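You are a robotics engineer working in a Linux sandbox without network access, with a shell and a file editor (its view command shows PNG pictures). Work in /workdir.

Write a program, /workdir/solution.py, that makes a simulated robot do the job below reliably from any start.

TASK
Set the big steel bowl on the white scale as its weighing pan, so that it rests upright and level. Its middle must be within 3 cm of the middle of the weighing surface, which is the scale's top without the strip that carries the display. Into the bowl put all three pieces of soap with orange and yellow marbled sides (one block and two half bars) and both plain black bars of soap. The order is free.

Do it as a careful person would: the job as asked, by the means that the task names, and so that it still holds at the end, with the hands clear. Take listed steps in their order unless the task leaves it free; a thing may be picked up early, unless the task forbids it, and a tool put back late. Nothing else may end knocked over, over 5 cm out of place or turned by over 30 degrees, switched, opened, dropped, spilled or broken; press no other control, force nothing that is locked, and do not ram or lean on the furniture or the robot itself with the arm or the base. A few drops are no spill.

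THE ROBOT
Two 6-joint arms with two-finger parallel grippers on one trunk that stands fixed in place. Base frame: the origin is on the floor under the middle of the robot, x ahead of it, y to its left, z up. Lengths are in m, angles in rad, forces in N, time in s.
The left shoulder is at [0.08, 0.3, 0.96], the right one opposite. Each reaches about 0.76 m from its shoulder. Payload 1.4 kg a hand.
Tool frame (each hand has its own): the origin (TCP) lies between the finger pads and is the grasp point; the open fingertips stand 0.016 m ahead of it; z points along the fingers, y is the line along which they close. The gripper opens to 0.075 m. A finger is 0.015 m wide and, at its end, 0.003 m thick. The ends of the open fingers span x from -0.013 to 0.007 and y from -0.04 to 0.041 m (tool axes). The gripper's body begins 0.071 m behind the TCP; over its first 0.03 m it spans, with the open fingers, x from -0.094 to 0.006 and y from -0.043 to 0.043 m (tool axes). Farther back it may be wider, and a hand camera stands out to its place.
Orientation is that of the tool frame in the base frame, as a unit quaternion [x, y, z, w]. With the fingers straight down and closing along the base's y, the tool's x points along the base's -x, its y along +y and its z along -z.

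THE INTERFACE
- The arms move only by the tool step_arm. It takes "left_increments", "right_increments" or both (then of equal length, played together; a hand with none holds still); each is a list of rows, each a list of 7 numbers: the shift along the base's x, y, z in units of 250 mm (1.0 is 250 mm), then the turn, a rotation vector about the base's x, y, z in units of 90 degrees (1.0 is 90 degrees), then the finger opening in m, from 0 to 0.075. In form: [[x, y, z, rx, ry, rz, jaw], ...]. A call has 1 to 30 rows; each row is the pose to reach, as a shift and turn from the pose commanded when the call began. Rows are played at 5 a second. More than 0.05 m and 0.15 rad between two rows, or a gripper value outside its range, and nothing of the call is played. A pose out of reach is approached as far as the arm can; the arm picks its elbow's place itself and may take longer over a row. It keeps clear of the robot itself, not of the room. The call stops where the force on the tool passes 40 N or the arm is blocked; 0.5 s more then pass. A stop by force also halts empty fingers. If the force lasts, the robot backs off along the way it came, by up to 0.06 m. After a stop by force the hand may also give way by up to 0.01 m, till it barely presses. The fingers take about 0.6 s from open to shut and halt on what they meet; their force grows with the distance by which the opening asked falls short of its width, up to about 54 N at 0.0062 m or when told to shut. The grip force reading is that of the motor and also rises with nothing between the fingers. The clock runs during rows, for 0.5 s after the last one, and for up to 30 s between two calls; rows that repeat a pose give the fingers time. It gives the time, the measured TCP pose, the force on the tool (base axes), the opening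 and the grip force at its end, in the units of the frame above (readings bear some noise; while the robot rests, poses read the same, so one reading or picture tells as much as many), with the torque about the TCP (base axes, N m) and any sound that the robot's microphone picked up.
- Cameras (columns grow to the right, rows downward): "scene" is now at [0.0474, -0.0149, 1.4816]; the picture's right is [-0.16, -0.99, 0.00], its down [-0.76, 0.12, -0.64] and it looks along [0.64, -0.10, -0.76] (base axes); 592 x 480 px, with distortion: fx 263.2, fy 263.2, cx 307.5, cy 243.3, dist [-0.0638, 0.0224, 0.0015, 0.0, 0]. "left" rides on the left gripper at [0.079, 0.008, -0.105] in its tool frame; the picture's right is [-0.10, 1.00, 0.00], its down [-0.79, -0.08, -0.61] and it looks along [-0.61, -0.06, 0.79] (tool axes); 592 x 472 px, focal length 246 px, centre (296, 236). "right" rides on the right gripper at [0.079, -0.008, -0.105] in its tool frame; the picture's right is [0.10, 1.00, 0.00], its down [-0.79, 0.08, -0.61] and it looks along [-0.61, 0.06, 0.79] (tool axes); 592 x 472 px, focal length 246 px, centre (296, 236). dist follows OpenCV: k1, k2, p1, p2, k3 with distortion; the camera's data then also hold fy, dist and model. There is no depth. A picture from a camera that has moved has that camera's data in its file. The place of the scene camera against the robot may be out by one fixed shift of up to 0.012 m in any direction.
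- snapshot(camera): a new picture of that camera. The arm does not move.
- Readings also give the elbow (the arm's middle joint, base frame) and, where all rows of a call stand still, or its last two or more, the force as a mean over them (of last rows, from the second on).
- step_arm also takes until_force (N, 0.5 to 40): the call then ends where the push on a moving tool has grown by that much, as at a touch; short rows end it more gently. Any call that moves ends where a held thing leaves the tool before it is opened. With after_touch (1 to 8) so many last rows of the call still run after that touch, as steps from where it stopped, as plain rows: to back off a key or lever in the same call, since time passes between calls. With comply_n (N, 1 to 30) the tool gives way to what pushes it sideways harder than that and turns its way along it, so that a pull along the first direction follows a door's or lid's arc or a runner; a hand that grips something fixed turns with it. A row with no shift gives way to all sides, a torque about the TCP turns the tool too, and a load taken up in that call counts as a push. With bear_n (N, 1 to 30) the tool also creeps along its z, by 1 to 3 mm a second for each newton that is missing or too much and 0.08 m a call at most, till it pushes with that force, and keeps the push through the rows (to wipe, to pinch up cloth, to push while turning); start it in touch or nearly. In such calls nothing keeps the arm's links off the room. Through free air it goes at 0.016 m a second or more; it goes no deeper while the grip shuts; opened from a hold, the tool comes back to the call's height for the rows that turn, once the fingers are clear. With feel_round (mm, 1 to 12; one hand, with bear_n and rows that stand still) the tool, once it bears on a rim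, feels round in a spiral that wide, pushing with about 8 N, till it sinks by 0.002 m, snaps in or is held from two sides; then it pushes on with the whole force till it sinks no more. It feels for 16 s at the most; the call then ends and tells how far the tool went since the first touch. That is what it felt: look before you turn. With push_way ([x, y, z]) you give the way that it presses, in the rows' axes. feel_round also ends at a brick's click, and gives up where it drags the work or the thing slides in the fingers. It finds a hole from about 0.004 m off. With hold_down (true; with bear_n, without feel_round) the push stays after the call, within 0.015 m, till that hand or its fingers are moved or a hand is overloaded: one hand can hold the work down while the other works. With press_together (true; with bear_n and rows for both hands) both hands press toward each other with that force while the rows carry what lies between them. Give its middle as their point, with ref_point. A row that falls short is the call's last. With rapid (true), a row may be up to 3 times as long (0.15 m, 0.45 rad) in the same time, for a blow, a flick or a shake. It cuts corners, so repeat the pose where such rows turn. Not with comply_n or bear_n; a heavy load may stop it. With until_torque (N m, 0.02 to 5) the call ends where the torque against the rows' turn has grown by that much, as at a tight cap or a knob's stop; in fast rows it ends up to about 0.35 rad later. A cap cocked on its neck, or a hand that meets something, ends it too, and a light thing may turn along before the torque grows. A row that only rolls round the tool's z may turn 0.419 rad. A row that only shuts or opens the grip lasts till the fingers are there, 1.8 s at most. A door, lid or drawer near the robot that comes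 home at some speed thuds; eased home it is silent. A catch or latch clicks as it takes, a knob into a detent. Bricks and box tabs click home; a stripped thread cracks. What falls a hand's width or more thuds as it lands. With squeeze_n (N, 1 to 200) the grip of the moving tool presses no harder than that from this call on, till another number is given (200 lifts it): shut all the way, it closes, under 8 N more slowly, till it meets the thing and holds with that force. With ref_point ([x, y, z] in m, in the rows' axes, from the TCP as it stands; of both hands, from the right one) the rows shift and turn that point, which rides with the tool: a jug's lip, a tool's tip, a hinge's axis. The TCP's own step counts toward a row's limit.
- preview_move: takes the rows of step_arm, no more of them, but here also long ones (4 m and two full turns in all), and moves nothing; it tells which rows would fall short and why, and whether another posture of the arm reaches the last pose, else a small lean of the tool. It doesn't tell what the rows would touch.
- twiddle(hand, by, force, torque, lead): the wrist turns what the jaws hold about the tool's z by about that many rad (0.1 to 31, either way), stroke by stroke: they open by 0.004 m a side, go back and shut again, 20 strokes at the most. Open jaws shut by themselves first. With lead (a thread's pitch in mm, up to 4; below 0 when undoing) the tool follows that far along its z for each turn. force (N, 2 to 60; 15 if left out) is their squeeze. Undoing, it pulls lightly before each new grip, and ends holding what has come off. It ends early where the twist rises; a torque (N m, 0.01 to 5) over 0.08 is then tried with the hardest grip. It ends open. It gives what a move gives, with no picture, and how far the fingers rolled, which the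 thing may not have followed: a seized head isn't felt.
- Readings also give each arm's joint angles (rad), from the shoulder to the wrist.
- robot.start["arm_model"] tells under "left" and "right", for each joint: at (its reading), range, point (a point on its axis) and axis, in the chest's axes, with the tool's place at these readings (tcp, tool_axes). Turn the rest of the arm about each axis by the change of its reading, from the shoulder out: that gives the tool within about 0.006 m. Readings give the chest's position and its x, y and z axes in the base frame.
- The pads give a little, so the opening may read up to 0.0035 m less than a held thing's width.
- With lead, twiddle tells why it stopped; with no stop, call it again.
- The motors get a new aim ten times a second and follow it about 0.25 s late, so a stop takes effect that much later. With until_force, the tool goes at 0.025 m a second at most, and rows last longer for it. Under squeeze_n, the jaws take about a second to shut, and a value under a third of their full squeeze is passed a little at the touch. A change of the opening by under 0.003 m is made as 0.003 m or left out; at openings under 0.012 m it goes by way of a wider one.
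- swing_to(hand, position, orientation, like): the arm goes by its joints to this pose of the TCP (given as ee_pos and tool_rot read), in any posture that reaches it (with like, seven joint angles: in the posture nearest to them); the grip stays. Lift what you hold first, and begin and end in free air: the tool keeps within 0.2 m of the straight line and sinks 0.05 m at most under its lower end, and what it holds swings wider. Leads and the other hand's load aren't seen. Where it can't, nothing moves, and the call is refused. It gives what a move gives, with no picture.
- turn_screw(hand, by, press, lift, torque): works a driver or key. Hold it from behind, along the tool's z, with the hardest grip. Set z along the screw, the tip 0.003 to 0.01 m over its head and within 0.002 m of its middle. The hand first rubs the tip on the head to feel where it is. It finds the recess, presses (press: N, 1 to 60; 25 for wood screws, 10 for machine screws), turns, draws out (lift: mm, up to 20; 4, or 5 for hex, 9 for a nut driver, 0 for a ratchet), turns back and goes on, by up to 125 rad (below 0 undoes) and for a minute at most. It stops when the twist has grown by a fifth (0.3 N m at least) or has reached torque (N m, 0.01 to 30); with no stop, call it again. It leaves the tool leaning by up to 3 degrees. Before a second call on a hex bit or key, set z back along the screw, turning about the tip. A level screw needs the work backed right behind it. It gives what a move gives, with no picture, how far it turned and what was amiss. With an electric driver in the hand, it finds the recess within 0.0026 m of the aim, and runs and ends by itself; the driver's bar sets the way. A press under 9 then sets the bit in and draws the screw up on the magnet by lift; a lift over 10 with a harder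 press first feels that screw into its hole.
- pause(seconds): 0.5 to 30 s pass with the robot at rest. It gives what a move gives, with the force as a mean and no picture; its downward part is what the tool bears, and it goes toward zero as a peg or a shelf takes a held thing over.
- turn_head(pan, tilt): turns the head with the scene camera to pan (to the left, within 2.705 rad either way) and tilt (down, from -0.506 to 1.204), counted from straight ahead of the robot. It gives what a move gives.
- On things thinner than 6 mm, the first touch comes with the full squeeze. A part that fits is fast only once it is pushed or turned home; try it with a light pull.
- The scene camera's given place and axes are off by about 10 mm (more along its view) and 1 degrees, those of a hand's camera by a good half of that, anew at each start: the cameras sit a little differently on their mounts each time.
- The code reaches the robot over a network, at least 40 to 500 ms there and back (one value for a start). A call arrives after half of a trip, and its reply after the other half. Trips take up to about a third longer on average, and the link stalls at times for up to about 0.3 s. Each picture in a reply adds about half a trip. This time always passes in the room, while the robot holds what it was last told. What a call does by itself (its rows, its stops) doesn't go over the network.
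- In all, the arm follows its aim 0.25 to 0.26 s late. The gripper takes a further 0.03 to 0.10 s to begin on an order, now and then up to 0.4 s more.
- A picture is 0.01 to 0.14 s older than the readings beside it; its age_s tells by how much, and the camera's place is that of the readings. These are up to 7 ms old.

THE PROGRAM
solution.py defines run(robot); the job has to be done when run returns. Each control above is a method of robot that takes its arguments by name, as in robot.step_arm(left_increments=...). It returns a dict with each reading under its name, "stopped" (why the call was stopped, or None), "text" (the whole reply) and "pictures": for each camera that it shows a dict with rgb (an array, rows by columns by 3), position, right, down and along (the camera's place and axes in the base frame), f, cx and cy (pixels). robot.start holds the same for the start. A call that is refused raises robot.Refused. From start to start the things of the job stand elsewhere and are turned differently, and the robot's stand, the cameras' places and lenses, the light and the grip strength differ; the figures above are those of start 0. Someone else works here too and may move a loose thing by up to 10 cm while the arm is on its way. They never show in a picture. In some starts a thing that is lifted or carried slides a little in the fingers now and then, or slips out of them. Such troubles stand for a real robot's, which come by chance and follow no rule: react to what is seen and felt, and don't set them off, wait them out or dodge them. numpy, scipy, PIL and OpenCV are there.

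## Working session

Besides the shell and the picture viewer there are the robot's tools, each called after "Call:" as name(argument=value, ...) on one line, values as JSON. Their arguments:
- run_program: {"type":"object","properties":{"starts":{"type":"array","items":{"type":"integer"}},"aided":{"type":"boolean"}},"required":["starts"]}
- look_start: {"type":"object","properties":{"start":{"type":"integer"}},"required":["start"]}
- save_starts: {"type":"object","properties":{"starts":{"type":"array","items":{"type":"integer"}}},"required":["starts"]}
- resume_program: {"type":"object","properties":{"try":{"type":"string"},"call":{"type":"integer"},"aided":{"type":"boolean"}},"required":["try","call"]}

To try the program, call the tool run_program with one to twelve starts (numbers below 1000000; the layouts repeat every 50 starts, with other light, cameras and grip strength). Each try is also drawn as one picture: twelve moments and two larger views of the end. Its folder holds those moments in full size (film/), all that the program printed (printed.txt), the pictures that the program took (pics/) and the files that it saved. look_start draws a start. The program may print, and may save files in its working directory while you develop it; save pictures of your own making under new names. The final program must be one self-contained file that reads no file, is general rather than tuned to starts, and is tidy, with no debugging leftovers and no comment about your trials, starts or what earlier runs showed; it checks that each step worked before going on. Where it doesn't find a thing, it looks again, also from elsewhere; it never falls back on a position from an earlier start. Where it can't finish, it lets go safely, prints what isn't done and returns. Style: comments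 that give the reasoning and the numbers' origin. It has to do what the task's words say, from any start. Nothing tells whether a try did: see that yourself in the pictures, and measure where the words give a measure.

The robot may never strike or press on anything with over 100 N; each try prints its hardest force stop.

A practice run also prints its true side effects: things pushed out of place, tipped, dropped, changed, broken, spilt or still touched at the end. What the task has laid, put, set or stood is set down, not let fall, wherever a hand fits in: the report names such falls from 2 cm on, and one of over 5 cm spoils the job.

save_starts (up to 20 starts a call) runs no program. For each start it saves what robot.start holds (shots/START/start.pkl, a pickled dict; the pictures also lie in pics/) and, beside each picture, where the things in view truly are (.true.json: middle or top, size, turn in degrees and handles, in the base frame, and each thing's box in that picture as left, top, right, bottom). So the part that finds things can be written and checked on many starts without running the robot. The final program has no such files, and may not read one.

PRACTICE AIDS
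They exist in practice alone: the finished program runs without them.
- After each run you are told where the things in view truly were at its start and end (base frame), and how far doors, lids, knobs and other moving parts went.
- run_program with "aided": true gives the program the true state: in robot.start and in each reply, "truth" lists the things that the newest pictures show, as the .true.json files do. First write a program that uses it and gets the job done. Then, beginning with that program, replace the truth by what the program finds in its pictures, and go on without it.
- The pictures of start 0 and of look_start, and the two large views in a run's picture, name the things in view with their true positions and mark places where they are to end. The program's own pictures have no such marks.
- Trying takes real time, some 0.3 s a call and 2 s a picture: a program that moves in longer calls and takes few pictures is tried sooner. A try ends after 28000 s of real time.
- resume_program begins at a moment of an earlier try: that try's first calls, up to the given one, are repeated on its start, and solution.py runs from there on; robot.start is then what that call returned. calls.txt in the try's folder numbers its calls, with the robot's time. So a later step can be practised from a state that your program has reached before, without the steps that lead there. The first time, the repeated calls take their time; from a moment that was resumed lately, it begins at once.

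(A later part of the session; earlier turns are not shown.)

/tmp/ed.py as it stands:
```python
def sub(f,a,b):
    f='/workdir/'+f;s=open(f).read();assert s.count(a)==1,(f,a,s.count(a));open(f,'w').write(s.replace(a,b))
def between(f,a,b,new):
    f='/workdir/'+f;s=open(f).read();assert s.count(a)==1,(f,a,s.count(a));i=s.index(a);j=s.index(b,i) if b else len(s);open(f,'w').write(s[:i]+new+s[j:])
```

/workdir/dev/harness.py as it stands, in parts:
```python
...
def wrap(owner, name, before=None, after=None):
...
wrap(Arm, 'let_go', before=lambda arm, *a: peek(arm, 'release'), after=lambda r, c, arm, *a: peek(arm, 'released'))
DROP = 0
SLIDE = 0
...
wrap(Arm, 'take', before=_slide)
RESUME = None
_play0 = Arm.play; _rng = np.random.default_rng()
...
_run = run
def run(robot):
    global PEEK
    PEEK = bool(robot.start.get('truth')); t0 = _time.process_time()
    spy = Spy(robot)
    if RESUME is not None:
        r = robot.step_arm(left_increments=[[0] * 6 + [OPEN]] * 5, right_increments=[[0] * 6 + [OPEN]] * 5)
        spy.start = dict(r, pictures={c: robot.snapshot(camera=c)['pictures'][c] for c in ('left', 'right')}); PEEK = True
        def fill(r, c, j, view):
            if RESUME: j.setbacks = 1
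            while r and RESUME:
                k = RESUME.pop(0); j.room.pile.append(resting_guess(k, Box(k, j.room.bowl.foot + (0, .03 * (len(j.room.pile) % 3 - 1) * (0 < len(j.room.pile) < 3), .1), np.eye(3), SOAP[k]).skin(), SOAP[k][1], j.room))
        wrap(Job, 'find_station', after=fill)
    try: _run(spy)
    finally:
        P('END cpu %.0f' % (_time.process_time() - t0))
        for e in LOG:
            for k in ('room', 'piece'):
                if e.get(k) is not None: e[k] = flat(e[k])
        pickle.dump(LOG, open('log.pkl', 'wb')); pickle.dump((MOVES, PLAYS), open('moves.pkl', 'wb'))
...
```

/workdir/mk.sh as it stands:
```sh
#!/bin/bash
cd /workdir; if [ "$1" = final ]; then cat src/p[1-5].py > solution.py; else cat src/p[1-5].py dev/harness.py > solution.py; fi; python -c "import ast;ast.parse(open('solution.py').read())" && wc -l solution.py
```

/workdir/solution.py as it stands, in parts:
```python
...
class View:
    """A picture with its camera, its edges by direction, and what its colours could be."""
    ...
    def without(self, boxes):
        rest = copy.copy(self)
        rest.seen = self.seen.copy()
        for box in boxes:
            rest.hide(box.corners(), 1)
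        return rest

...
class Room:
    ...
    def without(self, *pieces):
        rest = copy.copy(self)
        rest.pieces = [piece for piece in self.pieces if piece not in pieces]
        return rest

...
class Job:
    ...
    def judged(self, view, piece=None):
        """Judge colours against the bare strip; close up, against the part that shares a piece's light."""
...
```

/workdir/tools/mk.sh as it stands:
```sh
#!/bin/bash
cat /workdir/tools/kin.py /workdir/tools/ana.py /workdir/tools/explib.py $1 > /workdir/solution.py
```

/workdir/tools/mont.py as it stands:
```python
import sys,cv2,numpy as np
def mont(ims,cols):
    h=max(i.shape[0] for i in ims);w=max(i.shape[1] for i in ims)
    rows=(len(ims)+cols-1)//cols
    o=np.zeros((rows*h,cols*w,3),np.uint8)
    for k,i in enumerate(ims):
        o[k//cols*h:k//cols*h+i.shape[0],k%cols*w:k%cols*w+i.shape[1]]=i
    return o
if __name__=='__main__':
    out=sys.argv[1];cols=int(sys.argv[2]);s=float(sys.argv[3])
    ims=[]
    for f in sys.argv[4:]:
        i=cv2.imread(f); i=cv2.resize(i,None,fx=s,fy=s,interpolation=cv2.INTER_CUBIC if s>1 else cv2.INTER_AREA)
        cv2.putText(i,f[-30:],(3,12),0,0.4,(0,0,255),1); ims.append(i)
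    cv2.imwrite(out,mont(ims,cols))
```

```bash
cd /workdir; cat src/p2.py; ls runs | tail -20; cat tools/dbg.sh tools/show.py
```

```text
# --------------------------------------------------------------------------------- vision

def ramp(value, low, high):
    return np.clip((value - low) / (high - low), 0, 1)


class View:
    """A picture with its camera, its edges by direction, and what its colours could be."""
    WAYS = 12                                                 # edge directions, 15 degrees apart

    def __init__(self, picture, position=None, axes=None):
        given = np.array([picture[name] for name in ('right', 'down', 'along')]).T
        self.position = np.array(picture['position']) if position is None else position
        self.axes = given if axes is None else axes
        self.focal = np.array([picture['f'], picture.get('fy', picture['f'])])
        self.middle = np.array([picture['cx'], picture['cy']])
        rgb = np.ascontiguousarray(picture['rgb'], np.float32) / 255
        if 'dist' in picture:
            lens = np.vstack([np.c_[np.diag(self.focal), self.middle], UP])
            rgb = cv2.undistort(rgb, lens, np.array(picture['dist'], float))
        self.rgb = rgb
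        self.seen = np.pad(np.ones(np.subtract(rgb.shape[:2], 6), np.float32), 3)
        self.edges = {0: self.find_edges()}
        self.colours = {}

    def find_edges(self):
        # The square root lifts the faint edges of the black bars.
        smooth = cv2.GaussianBlur(np.sqrt(self.rgb + 0.004), (0, 0), 0.7)
        gx, gy = (cv2.Sobel(smooth, cv2.CV_32F, *order) / 8 for order in ((1, 0), (0, 1)))
        xx, xy, yy = (cv2.GaussianBlur(product.sum(2), (0, 0), 0.5) for product in (gx * gx, gx * gy, gy * gy))
        # Dividing by the strongest response nearby makes faint and strong edges count alike
        # and keeps their crests sharp; 0.012 is what the grain of a picture gives.
        norm = 0.55 * cv2.dilate(np.sqrt(xx + yy), np.ones((5, 5))) + 0.012 * 0.55
        ways = np.arange(self.WAYS) * 2 * np.pi / self.WAYS
        return np.array([np.sqrt(np.maximum(0, (xx - yy) * np.cos(way) + 2 * xy * np.sin(way) - 0.7 * (xx + yy)))
                         / norm for way in ways], np.float32)

    def judge_colours(self, bench_points):
        """Rate each pixel as marbled, black or white, against the bare bench in this very light."""
        rgb = cv2.GaussianBlur(self.rgb, (0, 0), 0.7) + 0.03
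        red, green, blue = np.log(rgb).transpose(2, 0, 1)
        pixels = self.pixels(bench_points[None])
        usable = self.at(self.seen, pixels) > 0.5
        if usable.sum() < 20:
            pixels, usable = self.middle * RANDOM.uniform(0, 2, (1, 500, 2)), np.ones((1, 500), bool)
        warm, bright = red - blue, red - np.percentile(self.at(red, pixels)[usable], 60)
        warmer = warm - np.clip(np.median(self.at(warm, pixels)[usable]), 0.3, 0.8)
        pink = red - green - 0.27 * warm                       # the same for the bench in sun and shade
        pink -= np.clip(np.median(self.at(pink, pixels)[usable]), 0, 0.03)
        swirls = np.sqrt(cv2.GaussianBlur(np.square(green - cv2.medianBlur(green, 5)), (0, 0), 1.5))
        self.colours = {
            # Shadows on the bench and the clay bars are as deep an orange as the marbling, but darker.
            'marbled': ramp(warmer + 0.8 * np.minimum(bright, 0), 0.08, 0.32) * ramp(bright, -0.7, -0.45),
            # A marbled face that looks up is as pale as the bench, but has swirls: 0.04 against 0.01.
            'swirled': ramp(swirls, 0.018, 0.033) * ramp(warmer, -0.05, 0.1) * ramp(bright, -0.55, -0.35),
            # The crust on one face is pink, and turns brown in the shade.
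            'crust': np.maximum(
                ramp(pink, 0.025, 0.06) * ramp(bright + pink, -0.3, -0.15) * ramp(warmer - 4 * pink, -0.03, -0.18),
                ramp(pink, 0.05, 0.09) * ramp(bright, -0.7, -0.5) * ramp(warm, 1.6, 1.35)),
            # The black bars' tops shine blue-grey; their sides are very dark and tinted by the bench.
            'black': np.maximum(ramp(warm, 0.3, 0.1) * ramp(bright, -0.25, -0.55),
                                ramp(red - green, 0.45, 0.33) * ramp(bright, -0.95, -1.25)),
            'dark': ramp(bright, -0.35, -0.75),
            'white': ramp(abs(warm), 0.22, 0.1) * ramp(bright, -0.3, -0.1)}

    def squaring_turn(self, doubt):
        """The turn that squares the camera with the room, to about half a degree.

        The long lines in sight (bench, stock, walls, window) mostly run along the base's axes, so
        the plane through the camera and such a line holds one of these axes.
        """
        lines = cv2.createLineSegmentDetector().detect((255 * np.sqrt(self.rgb.mean(2))).astype(np.uint8))[0]
        ends = np.zeros((1, 2, 2)) if lines is None else lines.reshape(-1, 2, 2)
        ends = ends[(self.at(self.seen, ends).min(1) > 0.5) & (length(ends[:, 0] - ends[:, 1]) > 12)]
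        sizes = length(ends[:, 0] - ends[:, 1])
        rays = vector(*np.moveaxis((ends - self.middle) / self.focal, -1, 0), 1) @ self.axes.T
        normals = np.cross(rays[:, 0], rays[:, 1])
        normals /= length(normals)[:, None]

        def cost(tolerance):
            def rate(turns):
                off = abs(normals @ np.swapaxes(rotation(turns), 1, 2)).min(2) / np.hypot(tolerance, 0.35 / sizes)
                return 0.004 * np.square(turns / doubt).sum(1) - weighted(np.exp(-off ** 2 / 2), np.minimum(sizes, 120))
            return rate

        starts = [minimise(cost(tolerance), np.zeros(3), 1.5 * doubt, 7, 300)[0] for tolerance in (0.03, 0.015, 0.008)]
        return min((minimise(cost(0.004), start, [0.012] * 3, 8, 150) for start in starts), key=lambda fit: fit[1])[0]

    def pixels(self, points):
        local = (points - self.position) @ self.axes
        return local[..., :2] / np.maximum(local[..., 2:], 0.01) * self.focal + self.middle

    @staticmethod
    def at(image, pixels):
        return cv2.remap(image.astype(np.float32, copy=False), pixels.astype(np.float32), None, cv2.INTER_LINEAR)

    def outline(self, points, margin):
        """A mask of the pixels that a convex body covers."""
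        mask = np.zeros(self.seen.shape, np.uint8)
        cv2.fillConvexPoly(mask, cv2.convexHull(np.round(self.pixels(points)).astype(np.int32)), 1)
        return cv2.dilate(mask, np.ones((2 * margin + 1,) * 2, np.uint8)) > 0

    def hide(self, points, margin):
        self.seen[self.outline(points, margin)] = 0

    def without(self, boxes):
        rest = copy.copy(self)
        rest.seen = self.seen.copy()
        for box in boxes:
            rest.hide(box.corners(), 1)
        return rest

    def change(self, earlier, points):
        """The share of a body's outline in which an earlier picture from the same place is different."""
        difference = abs(cv2.GaussianBlur(self.rgb - earlier.rgb, (0, 0), 1.2)).max(2)
        return weighted(difference.ravel() > 0.1, self.outline(points, 0).ravel())

    def along(self, first, second, blur):
        """Edge strength along short pieces of line, and whether each piece is in sight."""
        if blur not in self.edges:
            widen = np.ones((2 * blur - 1,) * 2, np.uint8)
            self.edges[blur] = np.array([cv2.GaussianBlur(cv2.dilate(way, widen), (0, 0), blur)
                                         for way in self.edges[0]])
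        first, second = self.pixels(first), self.pixels(second)
        step, pixels = second - first, (first + second) / 2
        way = np.round(np.arctan2(step[..., 0], -step[..., 1]) * self.WAYS / np.pi) % self.WAYS
        seen = self.at(self.seen, pixels)
        rows, columns = self.seen.shape
        pixels[..., 1] += way * rows
        return self.at(self.edges[blur].reshape(-1, columns), pixels) * seen, seen


def weighted(values, weights, doubt=0.0):
    """Weighted mean; doubt adds weight that counts as zero, so a sliver in sight proves little."""
    return (values * weights).sum(-1) / (weights.sum(-1) + doubt + 1e-12)


def unit_box():
    """Pieces of the edges and points of the faces of a unit cube, with the faces they belong to."""
    normals = np.vstack([np.eye(3), -np.eye(3)])
    edges, faces = [], []
    for a, b in itertools.combinations(range(6), 2):
        way = abs(np.cross(normals[a], normals[b]))
        if way.any():
            edges += [((normals[a] + normals[b]) / 2 + t * way, way, a, b) for t in np.linspace(-0.38, 0.38, 8)]
    for a, s, t in itertools.product(range(6), (-0.3, 0, 0.3), (-0.3, 0, 0.3)):
        faces.append((normals[a] / 2 + s * normals[(a + 1) % 3] + t * normals[(a + 2) % 3], a))
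    return [normals] + [np.array(column) for rows in (edges, faces) for column in zip(*rows)]


NORMALS, EDGE_AT, EDGE_WAY, EDGE_FACE_A, EDGE_FACE_B, FACE_AT, FACE_OF = unit_box()


def colour_of(box):
    return box.kind.split()[0]


def face_colours(view, box, centre, axes):
    """For points on the faces of a box at each of these poses: how well the colour fits there, and
    what share of the box's picture the point stands for (none if it is hidden)."""
    eye = np.einsum('ni,nij->nj', view.position - centre, axes)
    area = np.maximum(eye @ NORMALS.T - np.tile(box.size, 2) / 2, 1e-9)[:, FACE_OF] / box.size[FACE_OF % 3]
    pixels = view.pixels(placed(FACE_AT * box.size, centre, axes))
    fitting = view.at(view.colours[colour_of(box)], pixels)
    if colour_of(box) == 'marbled':                            # the crust is the block's end, a half bar's narrow side
        crusted = FACE_OF % 3 == np.argsort(box.size)[2 if box.kind == 'marbled block' else 1]
        fitting = np.max([fitting, view.at(view.colours['crust'], pixels) * np.where(crusted, 0.9, 0.2),
                          view.at(view.colours['swirled'], pixels) * 0.8 * (~crusted & (FACE_OF == 2))], 0)
    return fitting, area / area.sum(1, keepdims=True) * view.at(view.seen, pixels)


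def box_score(view, box, centre, axes, blur):
    """How well a box fits at each of these poses: its edges, and its colour inside but not just around it."""
    eye = np.einsum('ni,nij->nj', view.position - centre, axes)
    facing = eye @ NORMALS.T > np.tile(box.size, 2) / 2
    a, b = facing[:, EDGE_FACE_A], facing[:, EDGE_FACE_B]
    share = (EDGE_WAY @ box.size) * np.sqrt(1.01 - np.square(eye / length(eye)[:, None] @ EDGE_WAY.T))
    ends = [placed((EDGE_AT + end * EDGE_WAY) * box.size, centre, axes) for end in (-0.02, 0.02)]
    strength, seen = view.along(*ends, blur)
    edges = weighted(strength, share * (a | b) * seen, 0.1 * (share * (a | b)).sum(1))
    pixels = view.pixels(placed(EDGE_AT * (box.size + 0.012), centre, axes))
    around = weighted(view.at(view.colours[colour_of(box)], pixels), share * (a ^ b) * view.at(view.seen, pixels))
    return edges + 0.5 * (weighted(*face_colours(view, box, centre, axes), 0.1) - around)


def stack_score(view, box, below, centre, axes, blur):
    """The same for a box that lies on its like, of height below. The seam between them hardly shows."""
    score = box_score(view, box, centre, axes, blur)
    if below < 0.01:
        return score
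    stack = Box(box.kind, box.centre, box.axes, box.size + below * UP)
    return (score + box_score(view, stack, centre - below / 2 * axes[..., 2], axes, blur)) / 2


def rim_score(view, centre, axes, blur):
    """How well the two circles of the bowl's lip fit, for each pose of the rim's middle."""
    angle = np.linspace(0, 2 * np.pi, 90, endpoint=False)[:, None]
    radius, height = np.array([RIM_OUTER, RIM_INNER]), np.array([0, -0.0015])
    ends = [placed(vector(radius * np.cos(angle + end), radius * np.sin(angle + end), height).reshape(-1, 3),
                   centre, axes) for end in (-0.01, 0.01)]
    strength, seen = view.along(*ends, blur)
    near = np.sqrt(length(view.pixels(ends[0]) - view.pixels(ends[1])))     # the near part tells more
    return weighted(strength, seen * near, doubt=15)


def in_batches(score, trials):
    return np.concatenate([score(trials[at:at + 2000]) for at in range(0, len(trials), 2000)])


def bench_grid(front, depth, step):
    """Places on the bench from its front edge back, over the width that the arms can reach."""
    x, y = np.mgrid[front:front + depth:step, -0.75:0.8:step]
    return vector(x, y, BENCH).reshape(-1, 3)


def find_front(view):
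    """The x of the bench's front edge: the long line with the lit top behind it and shade before."""
    x, y = np.meshgrid(np.arange(0.25, 0.7, 0.002), np.arange(-0.45, 0.55, 0.01), indexing='ij')
    strength, seen = view.along(vector(x, y - 0.002, BENCH), vector(x, y + 0.002, BENCH), 1)
    top, side = (view.at(view.rgb[..., 1], view.pixels(vector(x + step, y, BENCH))) for step in (0.008, -0.008))
    score = weighted(strength * (top - side), seen, doubt=20)
    return x[score.argmax(), 0] if score.max() > 0.04 else None


def refine_box(view, box, spread=0.004, blur=0):
    """Slide and turn a box on its support till it fits best; gives the box and its score."""
    def cost(trials):
        return -box_score(view, box, box.centre + vector(*trials.T[:2], 0), about(2, trials[:, 2]) @ box.axes, blur)
    best, lowest = minimise(cost, np.zeros(3), [spread, spread, 0.008 / box.size[:2].max()], 8, 100)
    return box.moved(vector(*best[:2], 0), best[2]), -lowest


def search_box(view, box, places, tries, blur=0):
    """The best fits of a standing box on one of these places, turned in any way."""
    names = ('marbled', 'swirled') + ('crust',) * bool(blur) if colour_of(box) == 'marbled' else (colour_of(box),)
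    patch = cv2.blur(np.max([view.colours[name] for name in names] + [1 - view.seen], 0), (7, 7))
    places = places[view.at(patch, view.pixels(places[:, None] + box.centre))[:, 0] > 0.3]
    if not len(places):
        return []
    yaws = np.arange(24 if box.leans else 12) * np.pi / 12
    trials = np.c_[np.repeat(places, len(yaws), 0), np.tile(yaws, len(places))]
    scores = in_batches(lambda some: box_score(view, box, some[:, :3] + box.centre, about(2, some[:, 3]) @ box.axes,
                                               2 * blur or 1), trials)
    found = []
    while len(found) < tries and scores.max() > 0:
        best = trials[scores.argmax()]
        found.append(refine_box(view, box.moved(best[:3], best[3]), blur=blur))
        scores[length(trials[:, :3] - best[:3]) < 0.03] = 0
    return found


PLATE = standing('white plate', [*SCALE[:2], 0.002])           # of the scale only its top shows


def refine_scale(view, scale):
    plate, score = refine_box(view, Box(PLATE.kind, scale.centre + UP * SCALE[2] / 2, scale.axes, PLATE.size), 0.007)
    return Box('scale', plate.centre - UP * SCALE[2] / 2, plate.axes, SCALE), score


def find_scale(view, front):
    """The scale, with its x axis towards the display; None if it isn't in sight."""
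    found = search_box(view, PLATE, bench_grid(front + 0.07, 0.2, 0.008) + UP * (SCALE[2] - 0.001), 8)
    plate, score = max(found, key=lambda fit: fit[1], default=(None, 0))
    if score < 0.6:
        return None
    # The display and its key darken one end of the top more than the maker's name does the other.
    x, y = np.mgrid[0.07:0.1:0.002, -0.07:0.07:0.002]
    ends = [view.at(view.rgb[..., 0], view.pixels(placed(vector(way * x, y, 0), plate.centre, plate.axes)))
            for way in (1, -1)]
    reverse = np.argmax([np.mean(np.percentile(end, 80) - end) for end in ends])
    return Box('scale', plate.centre - UP * SCALE[2] / 2, plate.axes @ about(2, np.pi * reverse), SCALE)


def refine_bowl(view, room, bowl, spread=0.004):
    def cost(places):
        bowls = room.bowl_at(places)
        return -rim_score(view, bowls.rim, bowls.axes, 0)
    best, lowest = minimise(cost, bowl.foot[:2], [spread] * 2, 6, 100)
    return room.bowl_at(best), -lowest


def find_bowl(view, room):
    """The bowl, standing on the bench or the scale; None if it isn't in sight."""
    places = bench_grid(room.front, 0.36, 0.006)[:, :2]
    angle = np.linspace(-2, 2, 16)
    wall = vector(0.105 * np.cos(angle), 0.105 * np.sin(angle), 0)

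    def score(some):
        # The wall mirrors the dim room, which tells the bowl from other round things.
        bowls = room.bowl_at(some)
        dark = view.at(view.colours['dark'], view.pixels(bowls.rim[:, None] + wall)).mean(1)
        return rim_score(view, bowls.rim, bowls.axes, 1) + 0.15 * dark

    bowl, fit = refine_bowl(view, room, room.bowl_at(places[in_batches(score, places).argmax()]))
    return bowl if fit > 0.25 else None


def range_error(view, room, bowl=None):
    """The camera's error along its view, which may be 7 cm: roughly from how large the scale
    looks, or finely from the scale and the bowl together."""
    position, sight = view.position, (room.pan - view.position) / length(room.pan - view.position)
    shifts = np.linspace(-1, 1, 15) * (0.035 if bowl else 0.098)
    scores = []
    for shift in shifts:
        view.position = position + shift * sight
        scores.append(0.5 * refine_scale(view, room.scale)[1] - 5 * shift ** 2
                      + (refine_bowl(view, room, bowl, 0.008)[1] if bowl else 0))
    view.position = position
    return shifts[np.convolve(scores, (1, 2, 1), 'same').argmax()] * sight


def resting_ways(kind, may_lean):
    """How a piece may rest, alone or stacked on its like: the box that shows, the count, and a
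    discount on its score for the ways that it would seldom come to."""
    long, wide, thin = SOAP[kind]
    flat, on_edge, upright = (long, wide, thin), (long, thin, wide), (wide, thin, long)
    level = {'marbled block': [(upright, 1, 0), (flat, 1, 0.03), (on_edge, 1, 0.05)],
             'marbled half bar': [(on_edge, 2, 0), (on_edge, 1, 0), (flat, 1, 0.02), (upright, 1, 0.15)],
             'black bar': [(flat, 2, 0), (flat, 1, 0), (on_edge, 1, 0.05), (upright, 1, 0.1)]}[kind]
    ways = [(standing(kind, np.multiply(size, (1, 1, count))), count, discount) for size, count, discount in level]
    if may_lean:                                               # on a neighbour, with an end or a long side
        tips = [(0, 0.38, 0), (0, 0.78, 0), (0, 1.18, 0), (0.5, 0, 0)]
        ways += [(standing(kind, size, tipped), 1, 0.08) for size in (flat, on_edge) for tipped in tips]
    return ways


def credit(view, box, room):
    """What speaks for or against a fit besides its score, from where all the pieces last were seen.

    Clay and charcoal bars in the stock come near the wanted soap in colour and score up to 0.67.
    But a piece either lies where one did before, or it has brought its colour with it.
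    """
    pose, corners = (box.centre[None], box.axes[None]), box.corners()
    now, shown = face_colours(view, box, *pose)
    if shown.sum() < 0.4 or weighted(now, shown, 0.1)[0] < 0.3 or room.bowl.outside(corners).min() < -0.008:
        return -1
    if any(piece.kind == box.kind and piece.gap(box.centre) < 0.005 for piece in room.settled):
        return 0.05
    if room.background is None:
        return -1.5 * np.clip(box.centre[0] - room.front - STOCK_FROM, 0, 0.1)
    if min(length(box.centre - place) for place in [room.bowl.foot] + [piece.centre for piece in room.settled]) > 0.25:
        return -1                                              # farther than it could tumble or be moved
    if room.stock_gap(corners).min() < -0.01 and room.view.change(room.background, corners) < 0.25:
        return -1
    before, bare = face_colours(room.background, box, *pose)
    brought = ((now - 2 * before) * np.minimum(shown, bare)).sum()
    return brought * (0.15 if brought > 0 else 0.6) - 0.06 * ramp(room.stock_gap(corners).min(), -0.005, -0.02)


def unstacked(box, count):
    """The pieces of a stack of this many."""
    heights = box.size[2] * ((np.arange(count) + 0.5) / count - 0.5)
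    return [Box(box.kind, box.centre + height * UP, box.axes, box.size / (1, 1, count)) for height in heights]


def explain(view, room, missing, may_lean):
    """The set of boxes that best explains the picture, with no more of a kind than are missing."""
    places = bench_grid(room.front + 0.005, 0.26, 0.006)
    places[:, 2] = room.level_at(places)
    in_strip = places[:, 0] < room.front + STOCK_FROM
    fits = []
    for kind, part in itertools.product(missing, (in_strip, ~in_strip)):
        found = [(box, score - discount, count) for way, count, discount in resting_ways(kind, may_lean)
                 if count <= missing[kind] for box, score in search_box(view, way, places[part], 2 if way.leans else 4)]
        for box, score, count in found:
            # A true stack fits better than any single piece in its place; two that lie side by side don't.
            if count == 1 or not any(rival > score and box.gap(single.centre) < 0.005 for single, rival, _ in found):
                worth = (score + credit(view, box, room) - 0.52) * count                     # true fits: 0.55 to 1.1
                if worth > 0:
                    fits.append((worth, count, box, view.outline(box.corners(), 0)))
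    fits = sorted(fits, key=lambda fit: -fit[0])[:40]
    clash = [[(a[3] & b[3]).sum() > 0.35 * min(a[3].sum(), b[3].sum()) or a[2].gap(b[2].centre) < 0.005
              for a in fits] for b in fits]

    def best_set(chosen, left):
        options = [(sum(fits[i][0] for i in chosen), chosen)]
        for i in range(chosen[-1] + 1 if chosen else 0, len(fits)):
            _, count, box, _ = fits[i]
            if count <= left[box.kind] and not any(clash[i][j] for j in chosen):
                options.append(best_set(chosen + [i], left - Counter({box.kind: count})))
        return max(options)

    return [piece for i in best_set([], missing)[1] for piece in unstacked(fits[i][2], fits[i][1])]


def find_pieces(view, room, missing):
    """The missing pieces that show. Those not in their old places may lean, or be half hidden by the others."""
    # The bowl mirrors the soap, and the bench's edge would pass for the edge of a piece.
    view = view.without([Box('edge', (room.front, 0, BENCH), np.eye(3), (0.004, 1, 0))])
    view.hide(room.bowl.skin(), 2)
    found = [piece for piece in explain(view, room, missing, False) if not room.strayed(piece)]
    more = explain(view.without(found), room, missing - Counter(piece.kind for piece in found), True)
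    return found + [piece for piece in more if all(other.gap(piece.centre) > 0.005 for other in found)]


def other_ways(view, piece, room, fallen):
    """How a piece that was seen from afar may truly lie, each way with a discount on its score."""
    ways = [(piece, 0.08 * piece.leans)]
    if fallen:
        x, y = np.mgrid[-0.03:0.031:0.006, -0.03:0.031:0.006].reshape(2, -1)
        places = piece.centre + vector(x, y, 0)
        places[:, 2] = room.level_at(places)
        others = room.without(piece).pieces
        for other in others:                                   # it may also lie on top of one
            over = vector(*places.T[:2], other.centre[2])
            places = np.vstack([places, over[other.gap(over) < 0] + UP * (other.top - other.centre[2])])
        fits = [(score - discount, box, discount) for way, count, discount in resting_ways(piece.kind, True)
                if count == 1 for box, score in search_box(view, way, places, 2, blur=2)
                if all(other.gap(box.centre) > 0.004 for other in others)]
        ways += [fit[1:] for fit in sorted(fits, key=lambda fit: -fit[0])[:5]]
    elif piece.bottom < room.level_at(piece.centre) + 0.005:
        # The two short sides are easily mixed up, most of all on an upright piece.
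        upright = piece.size[2] == piece.size.max()
        size = piece.size[[1, 0, 2] if upright else [0, 2, 1]]
        swapped = Box(piece.kind, piece.centre + UP * (size[2] - piece.size[2]) / 2, piece.axes, size)
        ways.append((swapped, 0 if upright else 0.06))
    return ways

031_start114
031_start125
031_start73
031_start74
031_start75
031_start76
031_start77
031_start78
031_start79
031_start80
032_start100
032_start81
032_start82
032_start83
032_start84
032_start85
032_start86
032_start87
032_start88
032_start89
#!/bin/bash
# usage: dbg.sh RUNGLOB [regex]
for d in /workdir/runs/$1; do echo "== ${d##*/}"; grep -E "${2:-.}" $d/debug.txt | sed -E 's/\|[0-9]+\]/]/; s/ +/ /g; s/\[ /[/g; s/, /,/g' | cut -c1-${3:-200}; done
exec(open('/workdir/tools/lib.py').read())
L=[e for d in sorted(glob.glob('/workdir/runs/'+sys.argv[1])) for e in log(d)]
L=[e for e in L if eval(sys.argv[2],dict(e,w=e['what'],l=e.get('label')))] if len(sys.argv)>2 else L
if len(sys.argv)>3:L=eval('L['+sys.argv[3]+']')
cols=int(sys.argv[4]) if len(sys.argv)>4 else 4;s=min(1,1500/cols/592)
cv2.imwrite('/workdir/view/a.png',mont([cv2.resize(picture(e),None,fx=s,fy=s,interpolation=cv2.INTER_AREA) for e in L],cols));print(len(L))
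```

```bash
cd /workdir; cp -r src /tmp/src_v9; sed -i "s/^RESUME = None/RESUME = ['marbled block','marbled half bar','marbled half bar']/" dev/harness.py; ./mk.sh; sed -n 265,280p runs/032_start100/calls.txt | cut -c1-150; tools/dbg.sh 032_start100 "SETBACK|SURVEY" 200
```

```text
1815 solution.py
265 446.0 s step_arm
266 447.8 s step_arm
267 447.9 s snapshot
268 449.4 s step_arm
269 450.2 s step_arm
270 454.6 s step_arm
271 456.2 s step_arm
272 462.5 s step_arm
273 463.6 s turn_head
274 463.8 s snapshot
275 486.2 s step_arm
276 493.4 s step_arm
277 494.2 s step_arm
278 494.3 s snapshot
279 508.6 s step_arm
280 509.6 s step_arm
== 032_start100
[4] SURVEY pan [604 -66 878] yaw 0.2 front -116 pile 0 bowl [-17 -292 -18] lack[-21,145,874]93/27 lack[-21,145,900]93/27 half[-66,290,879]72/37 half[-66,290,916]72/37 ed b[-68,442,904]106/88
[73] SURVEY pile 0 bowl [-9 5 0] lack[-21,145,874]93/27 lack[-21,145,900]93/27 half[-66,290,879]72/37 half[-66,290,916]72/37 ed b[-68,442,904]107/88
[80] SETBACK the marbled block is not where it was seen ['transfer','pick','sight_piece','accept'] [[512,366,988],[251,-500,1105]]
[84] SURVEY pile 0 bowl [-9 5 0] lack[-21,145,874]93/27 lack[-21,145,900]93/27 half[-66,290,879]72/37 half[-66,290,916]72/37 ed b[-68,442,904]106/88
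[133] SURVEY pile 1 bowl [-9 4 0] lack[-21,145,874]93/27 lack[-21,145,900]93/27 half[-66,290,879]72/37 half[-66,290,916]72/37
[178] SURVEY pile 2 bowl [-9 5 0] lack[-21,145,874]93/27 lack[-21,145,900]93/27 half[-63,291,878]69/37
[223] SURVEY pile 3 bowl [-7 5 0] lack[-21,144,874]93/27 lack[-21,144,900]93/27
[242] SETBACK the load slipped out of the fingers ['transfer','pick','lift','move','_dropplay','play'] [[580,144,949],[251,-500,1105]]
[246] SURVEY pile 3 bowl [-7 2 0] lack[-22,175,874]99/27 lack[-22,175,900]99/27
[270] SETBACK the load slipped out of the fingers ['transfer','lay','travel','_dropplay','play'] [[576,162,1041],[251,-500,1105]]
[274] SURVEY pile 3 bowl [-7 2 0] lack[-23,130,874]89/27 lack[-4,218,889]115/27L
[292] SETBACK something is in the hand's way ['transfer','pick','approach'] [[555,157,969],[251,-500,1105]]
[297] SURVEY pile 3 bowl [-7 2 0] lack[-23,129,874]88/27 lack[-3,218,889]115/27L
[318] SETBACK something is in the hand's way ['transfer','pick','approach'] [[553,171,958],[251,-500,1105]]
[322] SURVEY pile 3 bowl [-7 2 0] lack[-23,129,874]88/27 lack[-3,218,889]115/27L
[346] SETBACK something is in the hand's way ['transfer','pick','approach'] [[550,166,958],[251,-500,1105]]
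[350] SURVEY pile 3 bowl [-7 2 0] lack[-23,129,874]88/27 lack[-3,218,889]115/27L
[381] SETBACK the fingers shut to 0 mm instead of 58 mm ['transfer','pick','take'] [[563,162,946],[251,-500,1105]]
[385] SURVEY pile 3 bowl [-7 2 0] lack[-23,129,874]88/27 lack[-3,218,889]116/27L
[402] SETBACK something is in the hand's way ['transfer','pick','approach'] [[546,173,971],[251,-500,1105]]
```

Call:
resume_program(try="032_start100", call=272, aided=true)

```text
start 100: the program ran to its end; ended at 686 s after 156 calls; force stops 0; side effects: tar soap was dropped, not set down; marbled soap bar was let fall 2 cm into its place; tar soap bar was let fall 6 cm into its place; picture: runs/033_start100/film.png
truly, at the start (base frame, m): steel mixing bowl middle [0.596, -0.368, 0.922], turned 3.0 degrees; kitchen scale pan top [0.612, -0.08, 0.878], turned 90.0 degrees; marbled soap half bar middle [0.546, 0.21, 0.916], turned -90.0 degrees; marbled soap half bar middle [0.545, 0.209, 0.879], turned -90.0 degrees; marbled soap bar middle [0.539, 0.356, 0.904], turned 81.0 degrees; tar soap bar middle [0.59, 0.067, 0.9], turned -90.0 degrees; tar soap bar middle [0.586, 0.061, 0.873], turned -90.0 degrees; clay soap bar middle [0.608, 0.364, 0.893], turned -90.0 degrees; plain soap bar middle [0.627, 0.241, 0.873], turned -90.0 degrees; plain soap bar middle [0.627, 0.24, 0.9], turned -90.0 degrees; clay soap bar middle [0.63, 0.364, 0.893], turned -90.0 degrees; plain soap bar middle [0.629, 0.223, 0.929], turned -90.0 degrees; rose soap bar middle [0.652, 0.365, 0.893], turned -90.0 degrees; rose soap bar middle [0.672, 0.364, 0.892], turned -90.0 degrees; sage soap bar middle [0.695, 0.26, 0.893], turned -90.0 degrees; rose soap bar middle [0.695,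 0.364, 0.892], turned -90.0 degrees
truly, at the end (base frame, m): steel mixing bowl middle [0.603, -0.076, 0.94], turned 9.0 degrees; marbled soap half bar middle [0.587, -0.098, 0.903], turned 168.0 degrees; marbled soap half bar middle [0.629, -0.043, 0.917], turned 166.0 degrees; marbled soap bar middle [0.603, -0.069, 0.901], turned -121.0 degrees; tar soap bar middle [0.602, 0.136, 0.891], turned -59.0 degrees; tar soap bar middle [0.586, 0.061, 0.873], turned -89.0 degrees; clay soap bar middle [0.608, 0.364, 0.893], turned -90.0 degrees; clay soap bar middle [0.63, 0.364, 0.893], turned -90.0 degrees
truly, parts that move: press lever turns from 0 (shut) to 90 (open) degrees: -0 at the start, -0 to -0 on the way, -0 at the end; press ram slides from 0 (shut) to 38 (open) mm: -0 at the start, -0 to -0 on the way, -0 at the end; kitchen scale tare button slides from 0 (shut) to 2 (open) mm: -0 at the start, -0 to -0 on the way, -0 at the end
Looking again, because the scale and the bowl are not in sight.
Looking again, because the scale and the bowl are not in sight.
Looking again, because the scale and the bowl are not in sight.
Looking again, because the scale and the bowl are not in sight.
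Looking again, because the scale and the bowl are not in sight.
Looking again, because the scale and the bowl are not in sight.
Looking again, because the scale and the bowl are not in sight.
Looking again, because the scale and the bowl are not in sight.
Looking again, because the scale and the bowl are not in sight.
Looking again, because the scale and the bowl are not in sight.
Looking again, because the scale and the bowl are not in sight.
Looking again, because the scale and the bowl are not in sight.
Looking again, because the scale and the bowl are not in sight.
Looking again, because the bowl is not where it was seen.
Looking again, because the bowl is not where it was seen.
Looking again, because the bowl is not where it was seen.
Looking again, because the bowl is not where it was seen.
Looking again, because the bowl is not where it was seen.
Looking again, because the bowl is not where it was seen.
Not done: the bowl not in the middle of the scale; 2 x black bar not known to be in the bowl.
```

```bash
cd /workdir; cat tools/lib.py; tools/dbg.sh 033_start100 . 200 | head -40
```

```text
import sys,pickle,json,glob,time
sys.path.insert(0,'/workdir/tools')
from mont import mont
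src=''.join(open(f).read() for f in sorted(glob.glob('/workdir/src/p?.py')))
open('/tmp/cat.py','w').write(src);exec(compile(src,'/tmp/cat.py','exec'))
np.set_printoptions(precision=3,suppress=True,linewidth=200)
def start(n): return pickle.load(open(f'/workdir/shots/{n}/start.pkl','rb'))
def truth(n):
    d=json.load(open(f'/workdir/shots/{n}/pics/000_scene.true.json'));return d if isinstance(d,list) else d['things']
def T(t,name): return [o for o in t if name in o['name']]
def bgr(v,s=1,g=1):
    return cv2.resize((255*np.clip(v.rgb[...,::-1],0,1)**g).astype(np.uint8),None,fx=s,fy=s,interpolation=cv2.INTER_CUBIC)
def seg(im,v,A,B,col,s=1):
    a,b=[((v.pixels(np.array(P))+.5)*s-.5)*16 for P in(A,B)]
    for p,q in zip(a,b):
        if abs(np.r_[p,q]).max()<1e6:cv2.line(im,tuple(map(int,p)),tuple(map(int,q)),col,1,cv2.LINE_AA,4)
E12=[(a,b) for a in range(8) for b in range(a+1,8) if bin(a^b).count('1')==1]
def drawbox(im,v,b,col,s=1):
    C=b.corners();seg(im,v,C[[a for a,_ in E12]],C[[a for _,a in E12]],col,s)
def drawrim(im,v,foot,col,s=1):
    a=np.linspace(0,2*np.pi,80)
    for r in(RIM_OUTER,RIM_INNER):
        P=vector(r*np.cos(a),r*np.sin(a),RIM_HEIGHT)+foot;seg(im,v,P[:-1:2],P[1::2],col,s)
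def true_room(t,bowl_on=True):
    pan=np.array(T(t,'pan')[0]['top']);o=pan*[1,1,0];k=[x for x in t if x['name']=='marbled soap bar'][0]
    P=[Box('marbled block',k['centre'],np.radians(k['yaw']+28+90),[.044,.036,.089]),
       Box('marbled half bar',o+[-.066,.29,.916],np.radians(72),[.091,.023,.038]),Box('marbled half bar',o+[-.067,.289,.879],np.radians(72),[.091,.023,.038]),
       Box('black bar',o+[-.022,.147,.9005],np.pi/2,[.088,.058,.027]),Box('black bar',o+[-.026,.141,.8735],np.pi/2,[.088,.058,.027])]
    b=np.array(T(t,'bowl')[0]['centre'])
    r=Room();r.front,r.scale,r.bowl,r.pieces=pan[0]-.114,Box('scale',o+[.018,0,.869],0,SCALE),Bowl(pan if bowl_on else [b[0],b[1],BENCH]),P;return r
def true_stock(pan):
    o=pan*[1,1,0];return [Box('',o+[.016,.312,.901],0,[.06,.108,.082]),Box('',o+[.136,.444,.893],0,[.3,.09,.066]),Box('',o+[.205,.229,.893],0,[.3,.088,.066]),Box('',o+[.22,.34,.893],0,[.3,.09,.066])]
class Fake:
    def __init__(s,n): s.start=start(n)
def describe(R):
    z=R[:,2];return f'tilt {np.degrees(np.arccos(-z[2])):.0f}'
def parked():
    out=[]
    for d in sorted(glob.glob('/workdir/runs/012_start*')):
        L=pickle.load(open(d+'/log.pkl','rb'));n=int(d.split('start')[1]);out.append((n,L['scene']['pictures']['scene']))
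    for n in(1,5,15):
        L=pickle.load(open(f'/workdir/runs/007_start{n}/log.pkl','rb'))
        out.append((n,[e for e in L[1:] if 'scene' in e.get('pictures',{})][0]['pictures']['scene']))
    return out
def unflat(o):
    if isinstance(o,dict) and '_c' in o:
        r=object.__new__(globals()[o['_c']]);r.__dict__.update({'Bowl':{'axes':np.eye(3)},'Room':{'background':None,'settled':[],'decoys':[]}}.get(o['_c'],{}));r.__dict__.update({k:unflat(v) for k,v in o.items() if k!='_c'})
        if 'yaw' in o:r.axes=about(2,o['yaw'])
        return r
    return [unflat(x) for x in o] if isinstance(o,list) else o
def log(d):
    L=pickle.load(open(d+'/log.pkl','rb'))
    for e in L:
        e['run']=d
        for k in('room','piece'):
            if k in e:e[k]=unflat(e[k])
    return L
def view_of(e):
    if e['what']=='survey':
        v=View(e['pic']);v.axes=e.get('axes',v.axes);v.position=v.position+(0 if e['shift'] is None else e['shift']);return v
    if e['what']=='peek':
        p,R=e['pose'];return View(e['pic'],p+R@e['camera'][0],R@e['camera'][1])
    v=View(e['pic'],e['position'],e['axes']);v.seen=np.unpackbits(e['seen'])[:v.seen.size].reshape(v.seen.shape).astype(np.float32);return v
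def drawpose(im,v,c,R,size,col,s=1):
    C=placed(CORNERS*size,c,R);seg(im,v,C[[a for a,_ in E12]],C[[a for _,a in E12]],col,s)
def drawring(im,v,c,R,col,s=1):
    a=np.linspace(0,2*np.pi,120)
    for r in(RIM_OUTER,RIM_INNER):
        P=placed(vector(r*np.cos(a),r*np.sin(a),0),c,R);k=((P-v.position)@v.axes)[:,2]>0.02;k=k[:-1:2]&k[1::2];seg(im,v,P[:-1:2][k],P[1::2][k],col,s)
def picture(e):
    v=view_of(e);im=bgr(v,1,0.8)
    if e['what']=='survey':
        im=bgr(v,2);r=e['room'];drawrim(im,v,r.bowl.foot,(0,255,0),2);drawbox(im,v,r.scale,(0,0,255),2)
        for b in r.pieces:drawbox(im,v,b,(255,0,0),2)
        c=(v.pixels(r.pan+[0,0.1,0])*2).astype(int);im=im[max(0,c[1]-260):c[1]+212,max(0,c[0]-296):c[0]+296]
    elif e['what']=='peek':
        if len(e['load']):
            for q in v.pixels(placed(e['load'],*e['pose'])).astype(int):cv2.circle(im,tuple(map(int,q)),1,(255,0,0),-1)
    else:
        im[v.seen<.5]=im[v.seen<.5]*.6+(60,0,60)
        if e['fits']:
            k=int(np.argmax([f[1]-.0 for f in e['fits']]));pv,sc,tu,sh=e['fits'][k][:4]
            if e['what']=='sight_bowl':drawring(im,v,pv,e['room'].bowl.axes,(0,0,255));drawring(im,v,pv+sh,e['room'].bowl.axes,(0,255,0))
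            else:
                p=e['piece'];drawpose(im,v,p.centre,p.axes,p.size,(0,0,255))
                if len(e['fits'][k])>4:drawpose(im,v,pv+sh,*e['fits'][k][4],(0,255,0))
            cv2.putText(im,'%.2f'%sc,(3,40),0,.6,(0,255,255),2)
    cv2.putText(im,'%s %d %s'%(e['run'][-9:],e['call'],e.get('label',e['what'])),(3,18),0,.6,(0,255,255),2)
    return im
def crop(im,v,c,s,r=110):
    p=(v.pixels(np.array(c))*s).astype(int)+r*s;im=cv2.copyMakeBorder(im,r*s,r*s,r*s,r*s,0);p=np.clip(p,r*s,np.array(im.shape[1::-1])-r*s);return im[p[1]-r*s:p[1]+r*s,p[0]-r*s:p[0]+r*s]
== 033_start100
[2] station False None goal None [('steel mixing b',[603,-76,940],9.0,0)]
[4] station False None goal None [('steel mixing b',[603,-76,940],9.0,0)]
[6] station False None goal None [('steel mixing b',[603,-76,940],9.0,0)]
[8] station False None goal None [('steel mixing b',[603,-76,940],9.0,0)]
[8] SETBACK the scale and the bowl are not in sight ['survey'] [[270,479,1107],[258,-512,1106]]
[10] station False None goal None [('steel mixing b',[603,-76,940],9.0,0)]
[12] station False None goal None [('steel mixing b',[603,-76,940],9.0,0)]
[14] station False None goal None [('steel mixing b',[603,-76,940],9.0,0)]
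[16] station False None goal None [('steel mixing b',[603,-76,940],9.0,0)]
[16] SETBACK the scale and the bowl are not in sight ['survey'] [[270,479,1107],[258,-512,1106]]
[18] station False None goal None [('steel mixing b',[603,-76,940],9.0,0)]
[20] station False None goal None [('steel mixing b',[603,-76,940],9.0,0)]
[22] station False None goal None [('steel mixing b',[603,-76,940],9.0,0)]
[24] station False None goal None [('steel mixing b',[603,-76,940],9.0,0)]
[24] SETBACK the scale and the bowl are not in sight ['survey'] [[270,479,1107],[258,-512,1106]]
[26] station False None goal None [('steel mixing b',[603,-76,940],9.0,0)]
[28] station False None goal None [('steel mixing b',[603,-76,940],9.0,0)]
[30] station False None goal None [('steel mixing b',[603,-76,940],9.0,0)]
[32] station False None goal None [('steel mixing b',[603,-76,940],9.0,0)]
[32] SETBACK the scale and the bowl are not in sight ['survey'] [[270,479,1107],[258,-512,1106]]
[34] station False None goal None [('steel mixing b',[603,-76,940],9.0,0)]
[36] station False None goal None [('steel mixing b',[603,-76,940],9.0,0)]
[38] station False None goal None [('steel mixing b',[603,-76,940],9.0,0)]
[40] station False None goal None [('steel mixing b',[603,-76,940],9.0,0)]
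[40] SETBACK the scale and the bowl are not in sight ['survey'] [[270,479,1107],[258,-512,1106]]
[42] station False None goal None [('steel mixing b',[603,-76,940],9.0,0)]
[44] station False None goal None [('steel mixing b',[603,-76,940],9.0,0)]
[46] station False None goal None [('steel mixing b',[603,-76,940],9.0,0)]
[48] station False None goal None [('steel mixing b',[603,-76,940],9.0,0)]
[48] SETBACK the scale and the bowl are not in sight ['survey'] [[270,479,1107],[258,-512,1106]]
[50] station False None goal None [('steel mixing b',[603,-76,940],9.0,0)]
[52] station False None goal None [('steel mixing b',[603,-76,940],9.0,0)]
[54] station False None goal None [('steel mixing b',[603,-76,940],9.0,0)]
[56] station False None goal None [('steel mixing b',[603,-76,940],9.0,0)]
[56] SETBACK the scale and the bowl are not in sight ['survey'] [[270,479,1107],[258,-512,1106]]
[58] station False None goal None [('steel mixing b',[603,-76,940],9.0,0)]
[60] station False None goal None [('steel mixing b',[603,-76,940],9.0,0)]
[62] station False None goal None [('steel mixing b',[603,-76,940],9.0,0)]
[64] station False None goal None [('steel mixing b',[603,-76,940],9.0,0)]
```

```bash
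cd /workdir; cat > tools/mkresume.py <<'EOF'
# usage: mkresume.py RUN CALL  -> appends the program's knowledge at that call to solution.py (development only)
import sys,pickle,base64,zlib,numpy as np
L=[e for e in pickle.load(open(f'/workdir/runs/{sys.argv[1]}/log.pkl','rb')) if e['what']=='survey' and 'label' not in e and e['call']<=int(sys.argv[2])]
last=L[-1]
calm=[e for e in L if len(e['room']['settled'])==len(e['room']['pieces']) and all(np.allclose(a['centre'],b['centre']) for a,b in zip(e['room']['settled'],e['room']['pieces']))][-1]
S=dict(room=last['room'],shift=last['shift'],pic=calm['pic'],axes=calm['axes'],calm=calm['room'])
print('state from',last['call'],'background from',calm['call'])
open('/workdir/solution.py','a').write('\nRESUME = %r\n'%base64.b64encode(zlib.compress(pickle.dumps(S))))
EOF
python - <<'EOF'
exec(open('/tmp/ed.py').read())
import re
s=open('/workdir/dev/harness.py').read()
s=re.sub(r"^RESUME = .*$","RESUME = None",s,flags=re.M)
a=s.index("        def fill(r, c, j, view):");b=s.index("    try: _run(spy)")
s=s[:a]+'''        import base64, zlib
        S = pickle.loads(zlib.decompress(base64.b64decode(RESUME)))
        def unflat(o):
            if isinstance(o, dict) and '_c' in o:
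                r = object.__new__(globals()[o['_c']]); r.__dict__.update({k: unflat(v) for k, v in o.items() if k != '_c'}); return r
            return [unflat(x) for x in o] if isinstance(o, list) else o
        def fill(r, c, j, robot):
            j.room = unflat(S['room']); j.camera_shift = S['shift']; j.setbacks = 1
            v = View(S['pic']); v.axes, v.position = S['axes'], v.position + S['shift']; j.judged(v)
            j.room.background = v.without(j.room.settled)
        wrap(Job, '__init__', after=fill)
'''+s[b:]
open('/workdir/dev/harness.py','w').write(s)
EOF
./mk.sh; python tools/mkresume.py 032_start100 272; ls -la solution.py
```

```text
1821 solution.py
state from 246 background from 223
-rw-r--r-- 1 agent agent 893489 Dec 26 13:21 solution.py
```

Call:
resume_program(try="032_start100", call=272, aided=true)

```text
start 100: the program ran to its end; ended at 637 s after 115 calls; force stops 0; side effects: marbled soap bar was let fall 2 cm into its place; picture: runs/034_start100/film.png
truly, at the start (base frame, m): steel mixing bowl middle [0.596, -0.368, 0.922], turned 3.0 degrees; kitchen scale pan top [0.612, -0.08, 0.878], turned 90.0 degrees; marbled soap half bar middle [0.546, 0.21, 0.916], turned -90.0 degrees; marbled soap half bar middle [0.545, 0.209, 0.879], turned -90.0 degrees; marbled soap bar middle [0.539, 0.356, 0.904], turned 81.0 degrees; tar soap bar middle [0.59, 0.067, 0.9], turned -90.0 degrees; tar soap bar middle [0.586, 0.061, 0.873], turned -90.0 degrees; clay soap bar middle [0.608, 0.364, 0.893], turned -90.0 degrees; plain soap bar middle [0.627, 0.241, 0.873], turned -90.0 degrees; plain soap bar middle [0.627, 0.24, 0.9], turned -90.0 degrees; clay soap bar middle [0.63, 0.364, 0.893], turned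 -90.0 degrees; plain soap bar middle [0.629, 0.223, 0.929], turned -90.0 degrees; rose soap bar middle [0.652, 0.365, 0.893], turned -90.0 degrees; rose soap bar middle [0.672, 0.364, 0.892], turned -90.0 degrees; sage soap bar middle [0.695, 0.26, 0.893], turned -90.0 degrees; rose soap bar middle [0.695, 0.364, 0.892], turned -90.0 degrees
truly, at the end (base frame, m): steel mixing bowl middle [0.603, -0.075, 0.94], turned 9.0 degrees; marbled soap half bar middle [0.59, -0.097, 0.902], turned 168.0 degrees; marbled soap half bar middle [0.633, -0.043, 0.918], turned 164.0 degrees; tar soap bar middle [0.574, -0.064, 0.933], turned -36.0 degrees; tar soap bar middle [0.606, -0.057, 0.958], turned -47.0 degrees; clay soap bar middle [0.608, 0.364, 0.893], turned -90.0 degrees; clay soap bar middle [0.63, 0.364, 0.893], turned -90.0 degrees
truly, parts that move: kitchen scale tare button slides from 0 (shut) to 2 (open) mm: -0 at the start, -0 to -0 on the way, -0 at the end
The bowl stands on the scale with all five pieces of soap in it.
```

```bash
cd /workdir; tools/dbg.sh 034_start100 "SURVEY|truth|LOOK|piece|GRIP|took|lift|LAY|feel|miss" 190; sed -i "s/^DROP = 0$/DROP = 0.5/" dev/harness.py; ./mk.sh
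```

```text
== 034_start100
[2] SURVEY pan [604 -66 878] yaw 0.2 front -116 pile 3 bowl [-7 3 0] lack[-23,132,874]89/27 lack[-4,219,889]115/27L
[2] truth steb[603,-76,940](9,0) marh[587,-98,903](168,3) marh[629,-43,917](166,22) marb[603,-69,901](-121,90) tarr[602,136,891](-59,19) tarr[586,61,873](-89,0)
[2] GRIP black bar rel [0 18 14] p[582 84 887] head -79 tilt 54 bank 8 w 58 75 at [-23 132 874] 89 0.0 back [-0.147 0.053 0.988] cost 0.266
[2] GRIP black bar rel [6 -11 18] p[606 142 907] head -62 tilt 38 bank 5 w 58 75 at [-4 219 889] 115 21.8 back [-0.223 0.234 0.946] cost 0.158
[3] LOOK -0.6 p[-19 6 98] head -34 tilt 32 bank 0 [1 -88 177]
[5] piece 0.76[14 -28 -11]3/21 0.77[11 -8 -11]-5/21 0.69[27 -24 -24]-5/37 err [0 -1 0] [1.3 -0.4 -0.4]
[5] GRIP black bar rel [-8 16 6] p[606 142 884] head -71 tilt 34 bank 7 w 58 75 at [10 192 878] 120 21.9 back [-0.179 0.175 0.968] cost 0.200
[7] piece 0.73[-13 7 8]0/23 err [12 -5 -6] [1.5 -0.4 -0.7]
[9] piece 0.68[-2 2 5]0/20 err [12 -5 -8] [1.6 -0.4 -0.8]
[11] piece 0.71[-3 0 2]-1/21 err [14 -4 -10] [1.2 -0. -0.7]
[20] move miss [2 -1 5] lead [-5 0 -5] slack 10
[21] took 65
[22] peek took ('tar',[596,140,893],-72.0,23)
[22] lift [-24 4 40] from edge 102
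[25] LAY p[-40 20 74] head -34 tilt 43 bank -2 mid [-24 12 75] back [-0.3 0.219 0.928] cost 0.082
[33] move miss [4 -2 7] lead [2 -4 12] slack -14
[55] feel 15 lags 3 3 1 5 6 5 5 7 7 4 6 6 7 10 14 18 side [4 -2 2] above plan -12 range 20
[59] move miss [1 0 12] lead [1 -1 13] slack 13
[60] move miss [8 -3 0] lead [1 1 7] slack -26
[64] SURVEY pile 4 bowl [-7 5 0] lack[-27,139,874]93/27
[64] GRIP black bar rel [-1 25 9] p[576 98 883] head -79 tilt 45 bank 4 w 58 75 at [-27 139 874] 93 0.0 back [-0.114 0.284 0.952] cost 0.096
[68] piece 0.92[6 -16 -5]-1 0.41[-3 14 19]9 err [-2 12 -5] [1.4 -0.7 -0.3]
[70] piece 0.92[2 -5 -3]0 err [-4 14 -4] [1.4 -0.7 -0.1]
[75] piece 0.92[0 -4 -4]0 err [-4 14 -2] [1.4 -0.7 -0.4]
[81] took 58
[82] peek took ('tar',[584,58,874],-83.0,1)
[82] lift [0 40 40] from edge 91
[84] LAY p[-17 37 85] head -45 tilt 46 bank 0 mid [-1 19 79] back [-0.346 0.339 0.875] cost 0.080
[103] feel 10 lags 0 -3 -2 -2 -1 -4 -2 -1 2 5 8 side [2 -3 2] above plan 0 range 20
[107] move miss [4 2 8] lead [3 0 10] slack 13
[112] SURVEY pile 5 bowl [-7 3 0] 
[112] truth steb[603,-75,940](9,0) marh[590,-97,902](168,1) marh[633,-43,918](164,27) tarr[574,-64,933](-36,6) tarr[606,-57,958](-47,6)
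1821 solution.py
```

```bash
cd /workdir; sed -i "s/^DROP = 0.5$/DROP = 0.35/" dev/harness.py; ./mk.sh; grep -n "^DROP\|^RESUME\|^SLIDE" solution.py
```

```text
1821 solution.py
1762:DROP = 0.35
1763:SLIDE = 0
1767:RESUME = None
```

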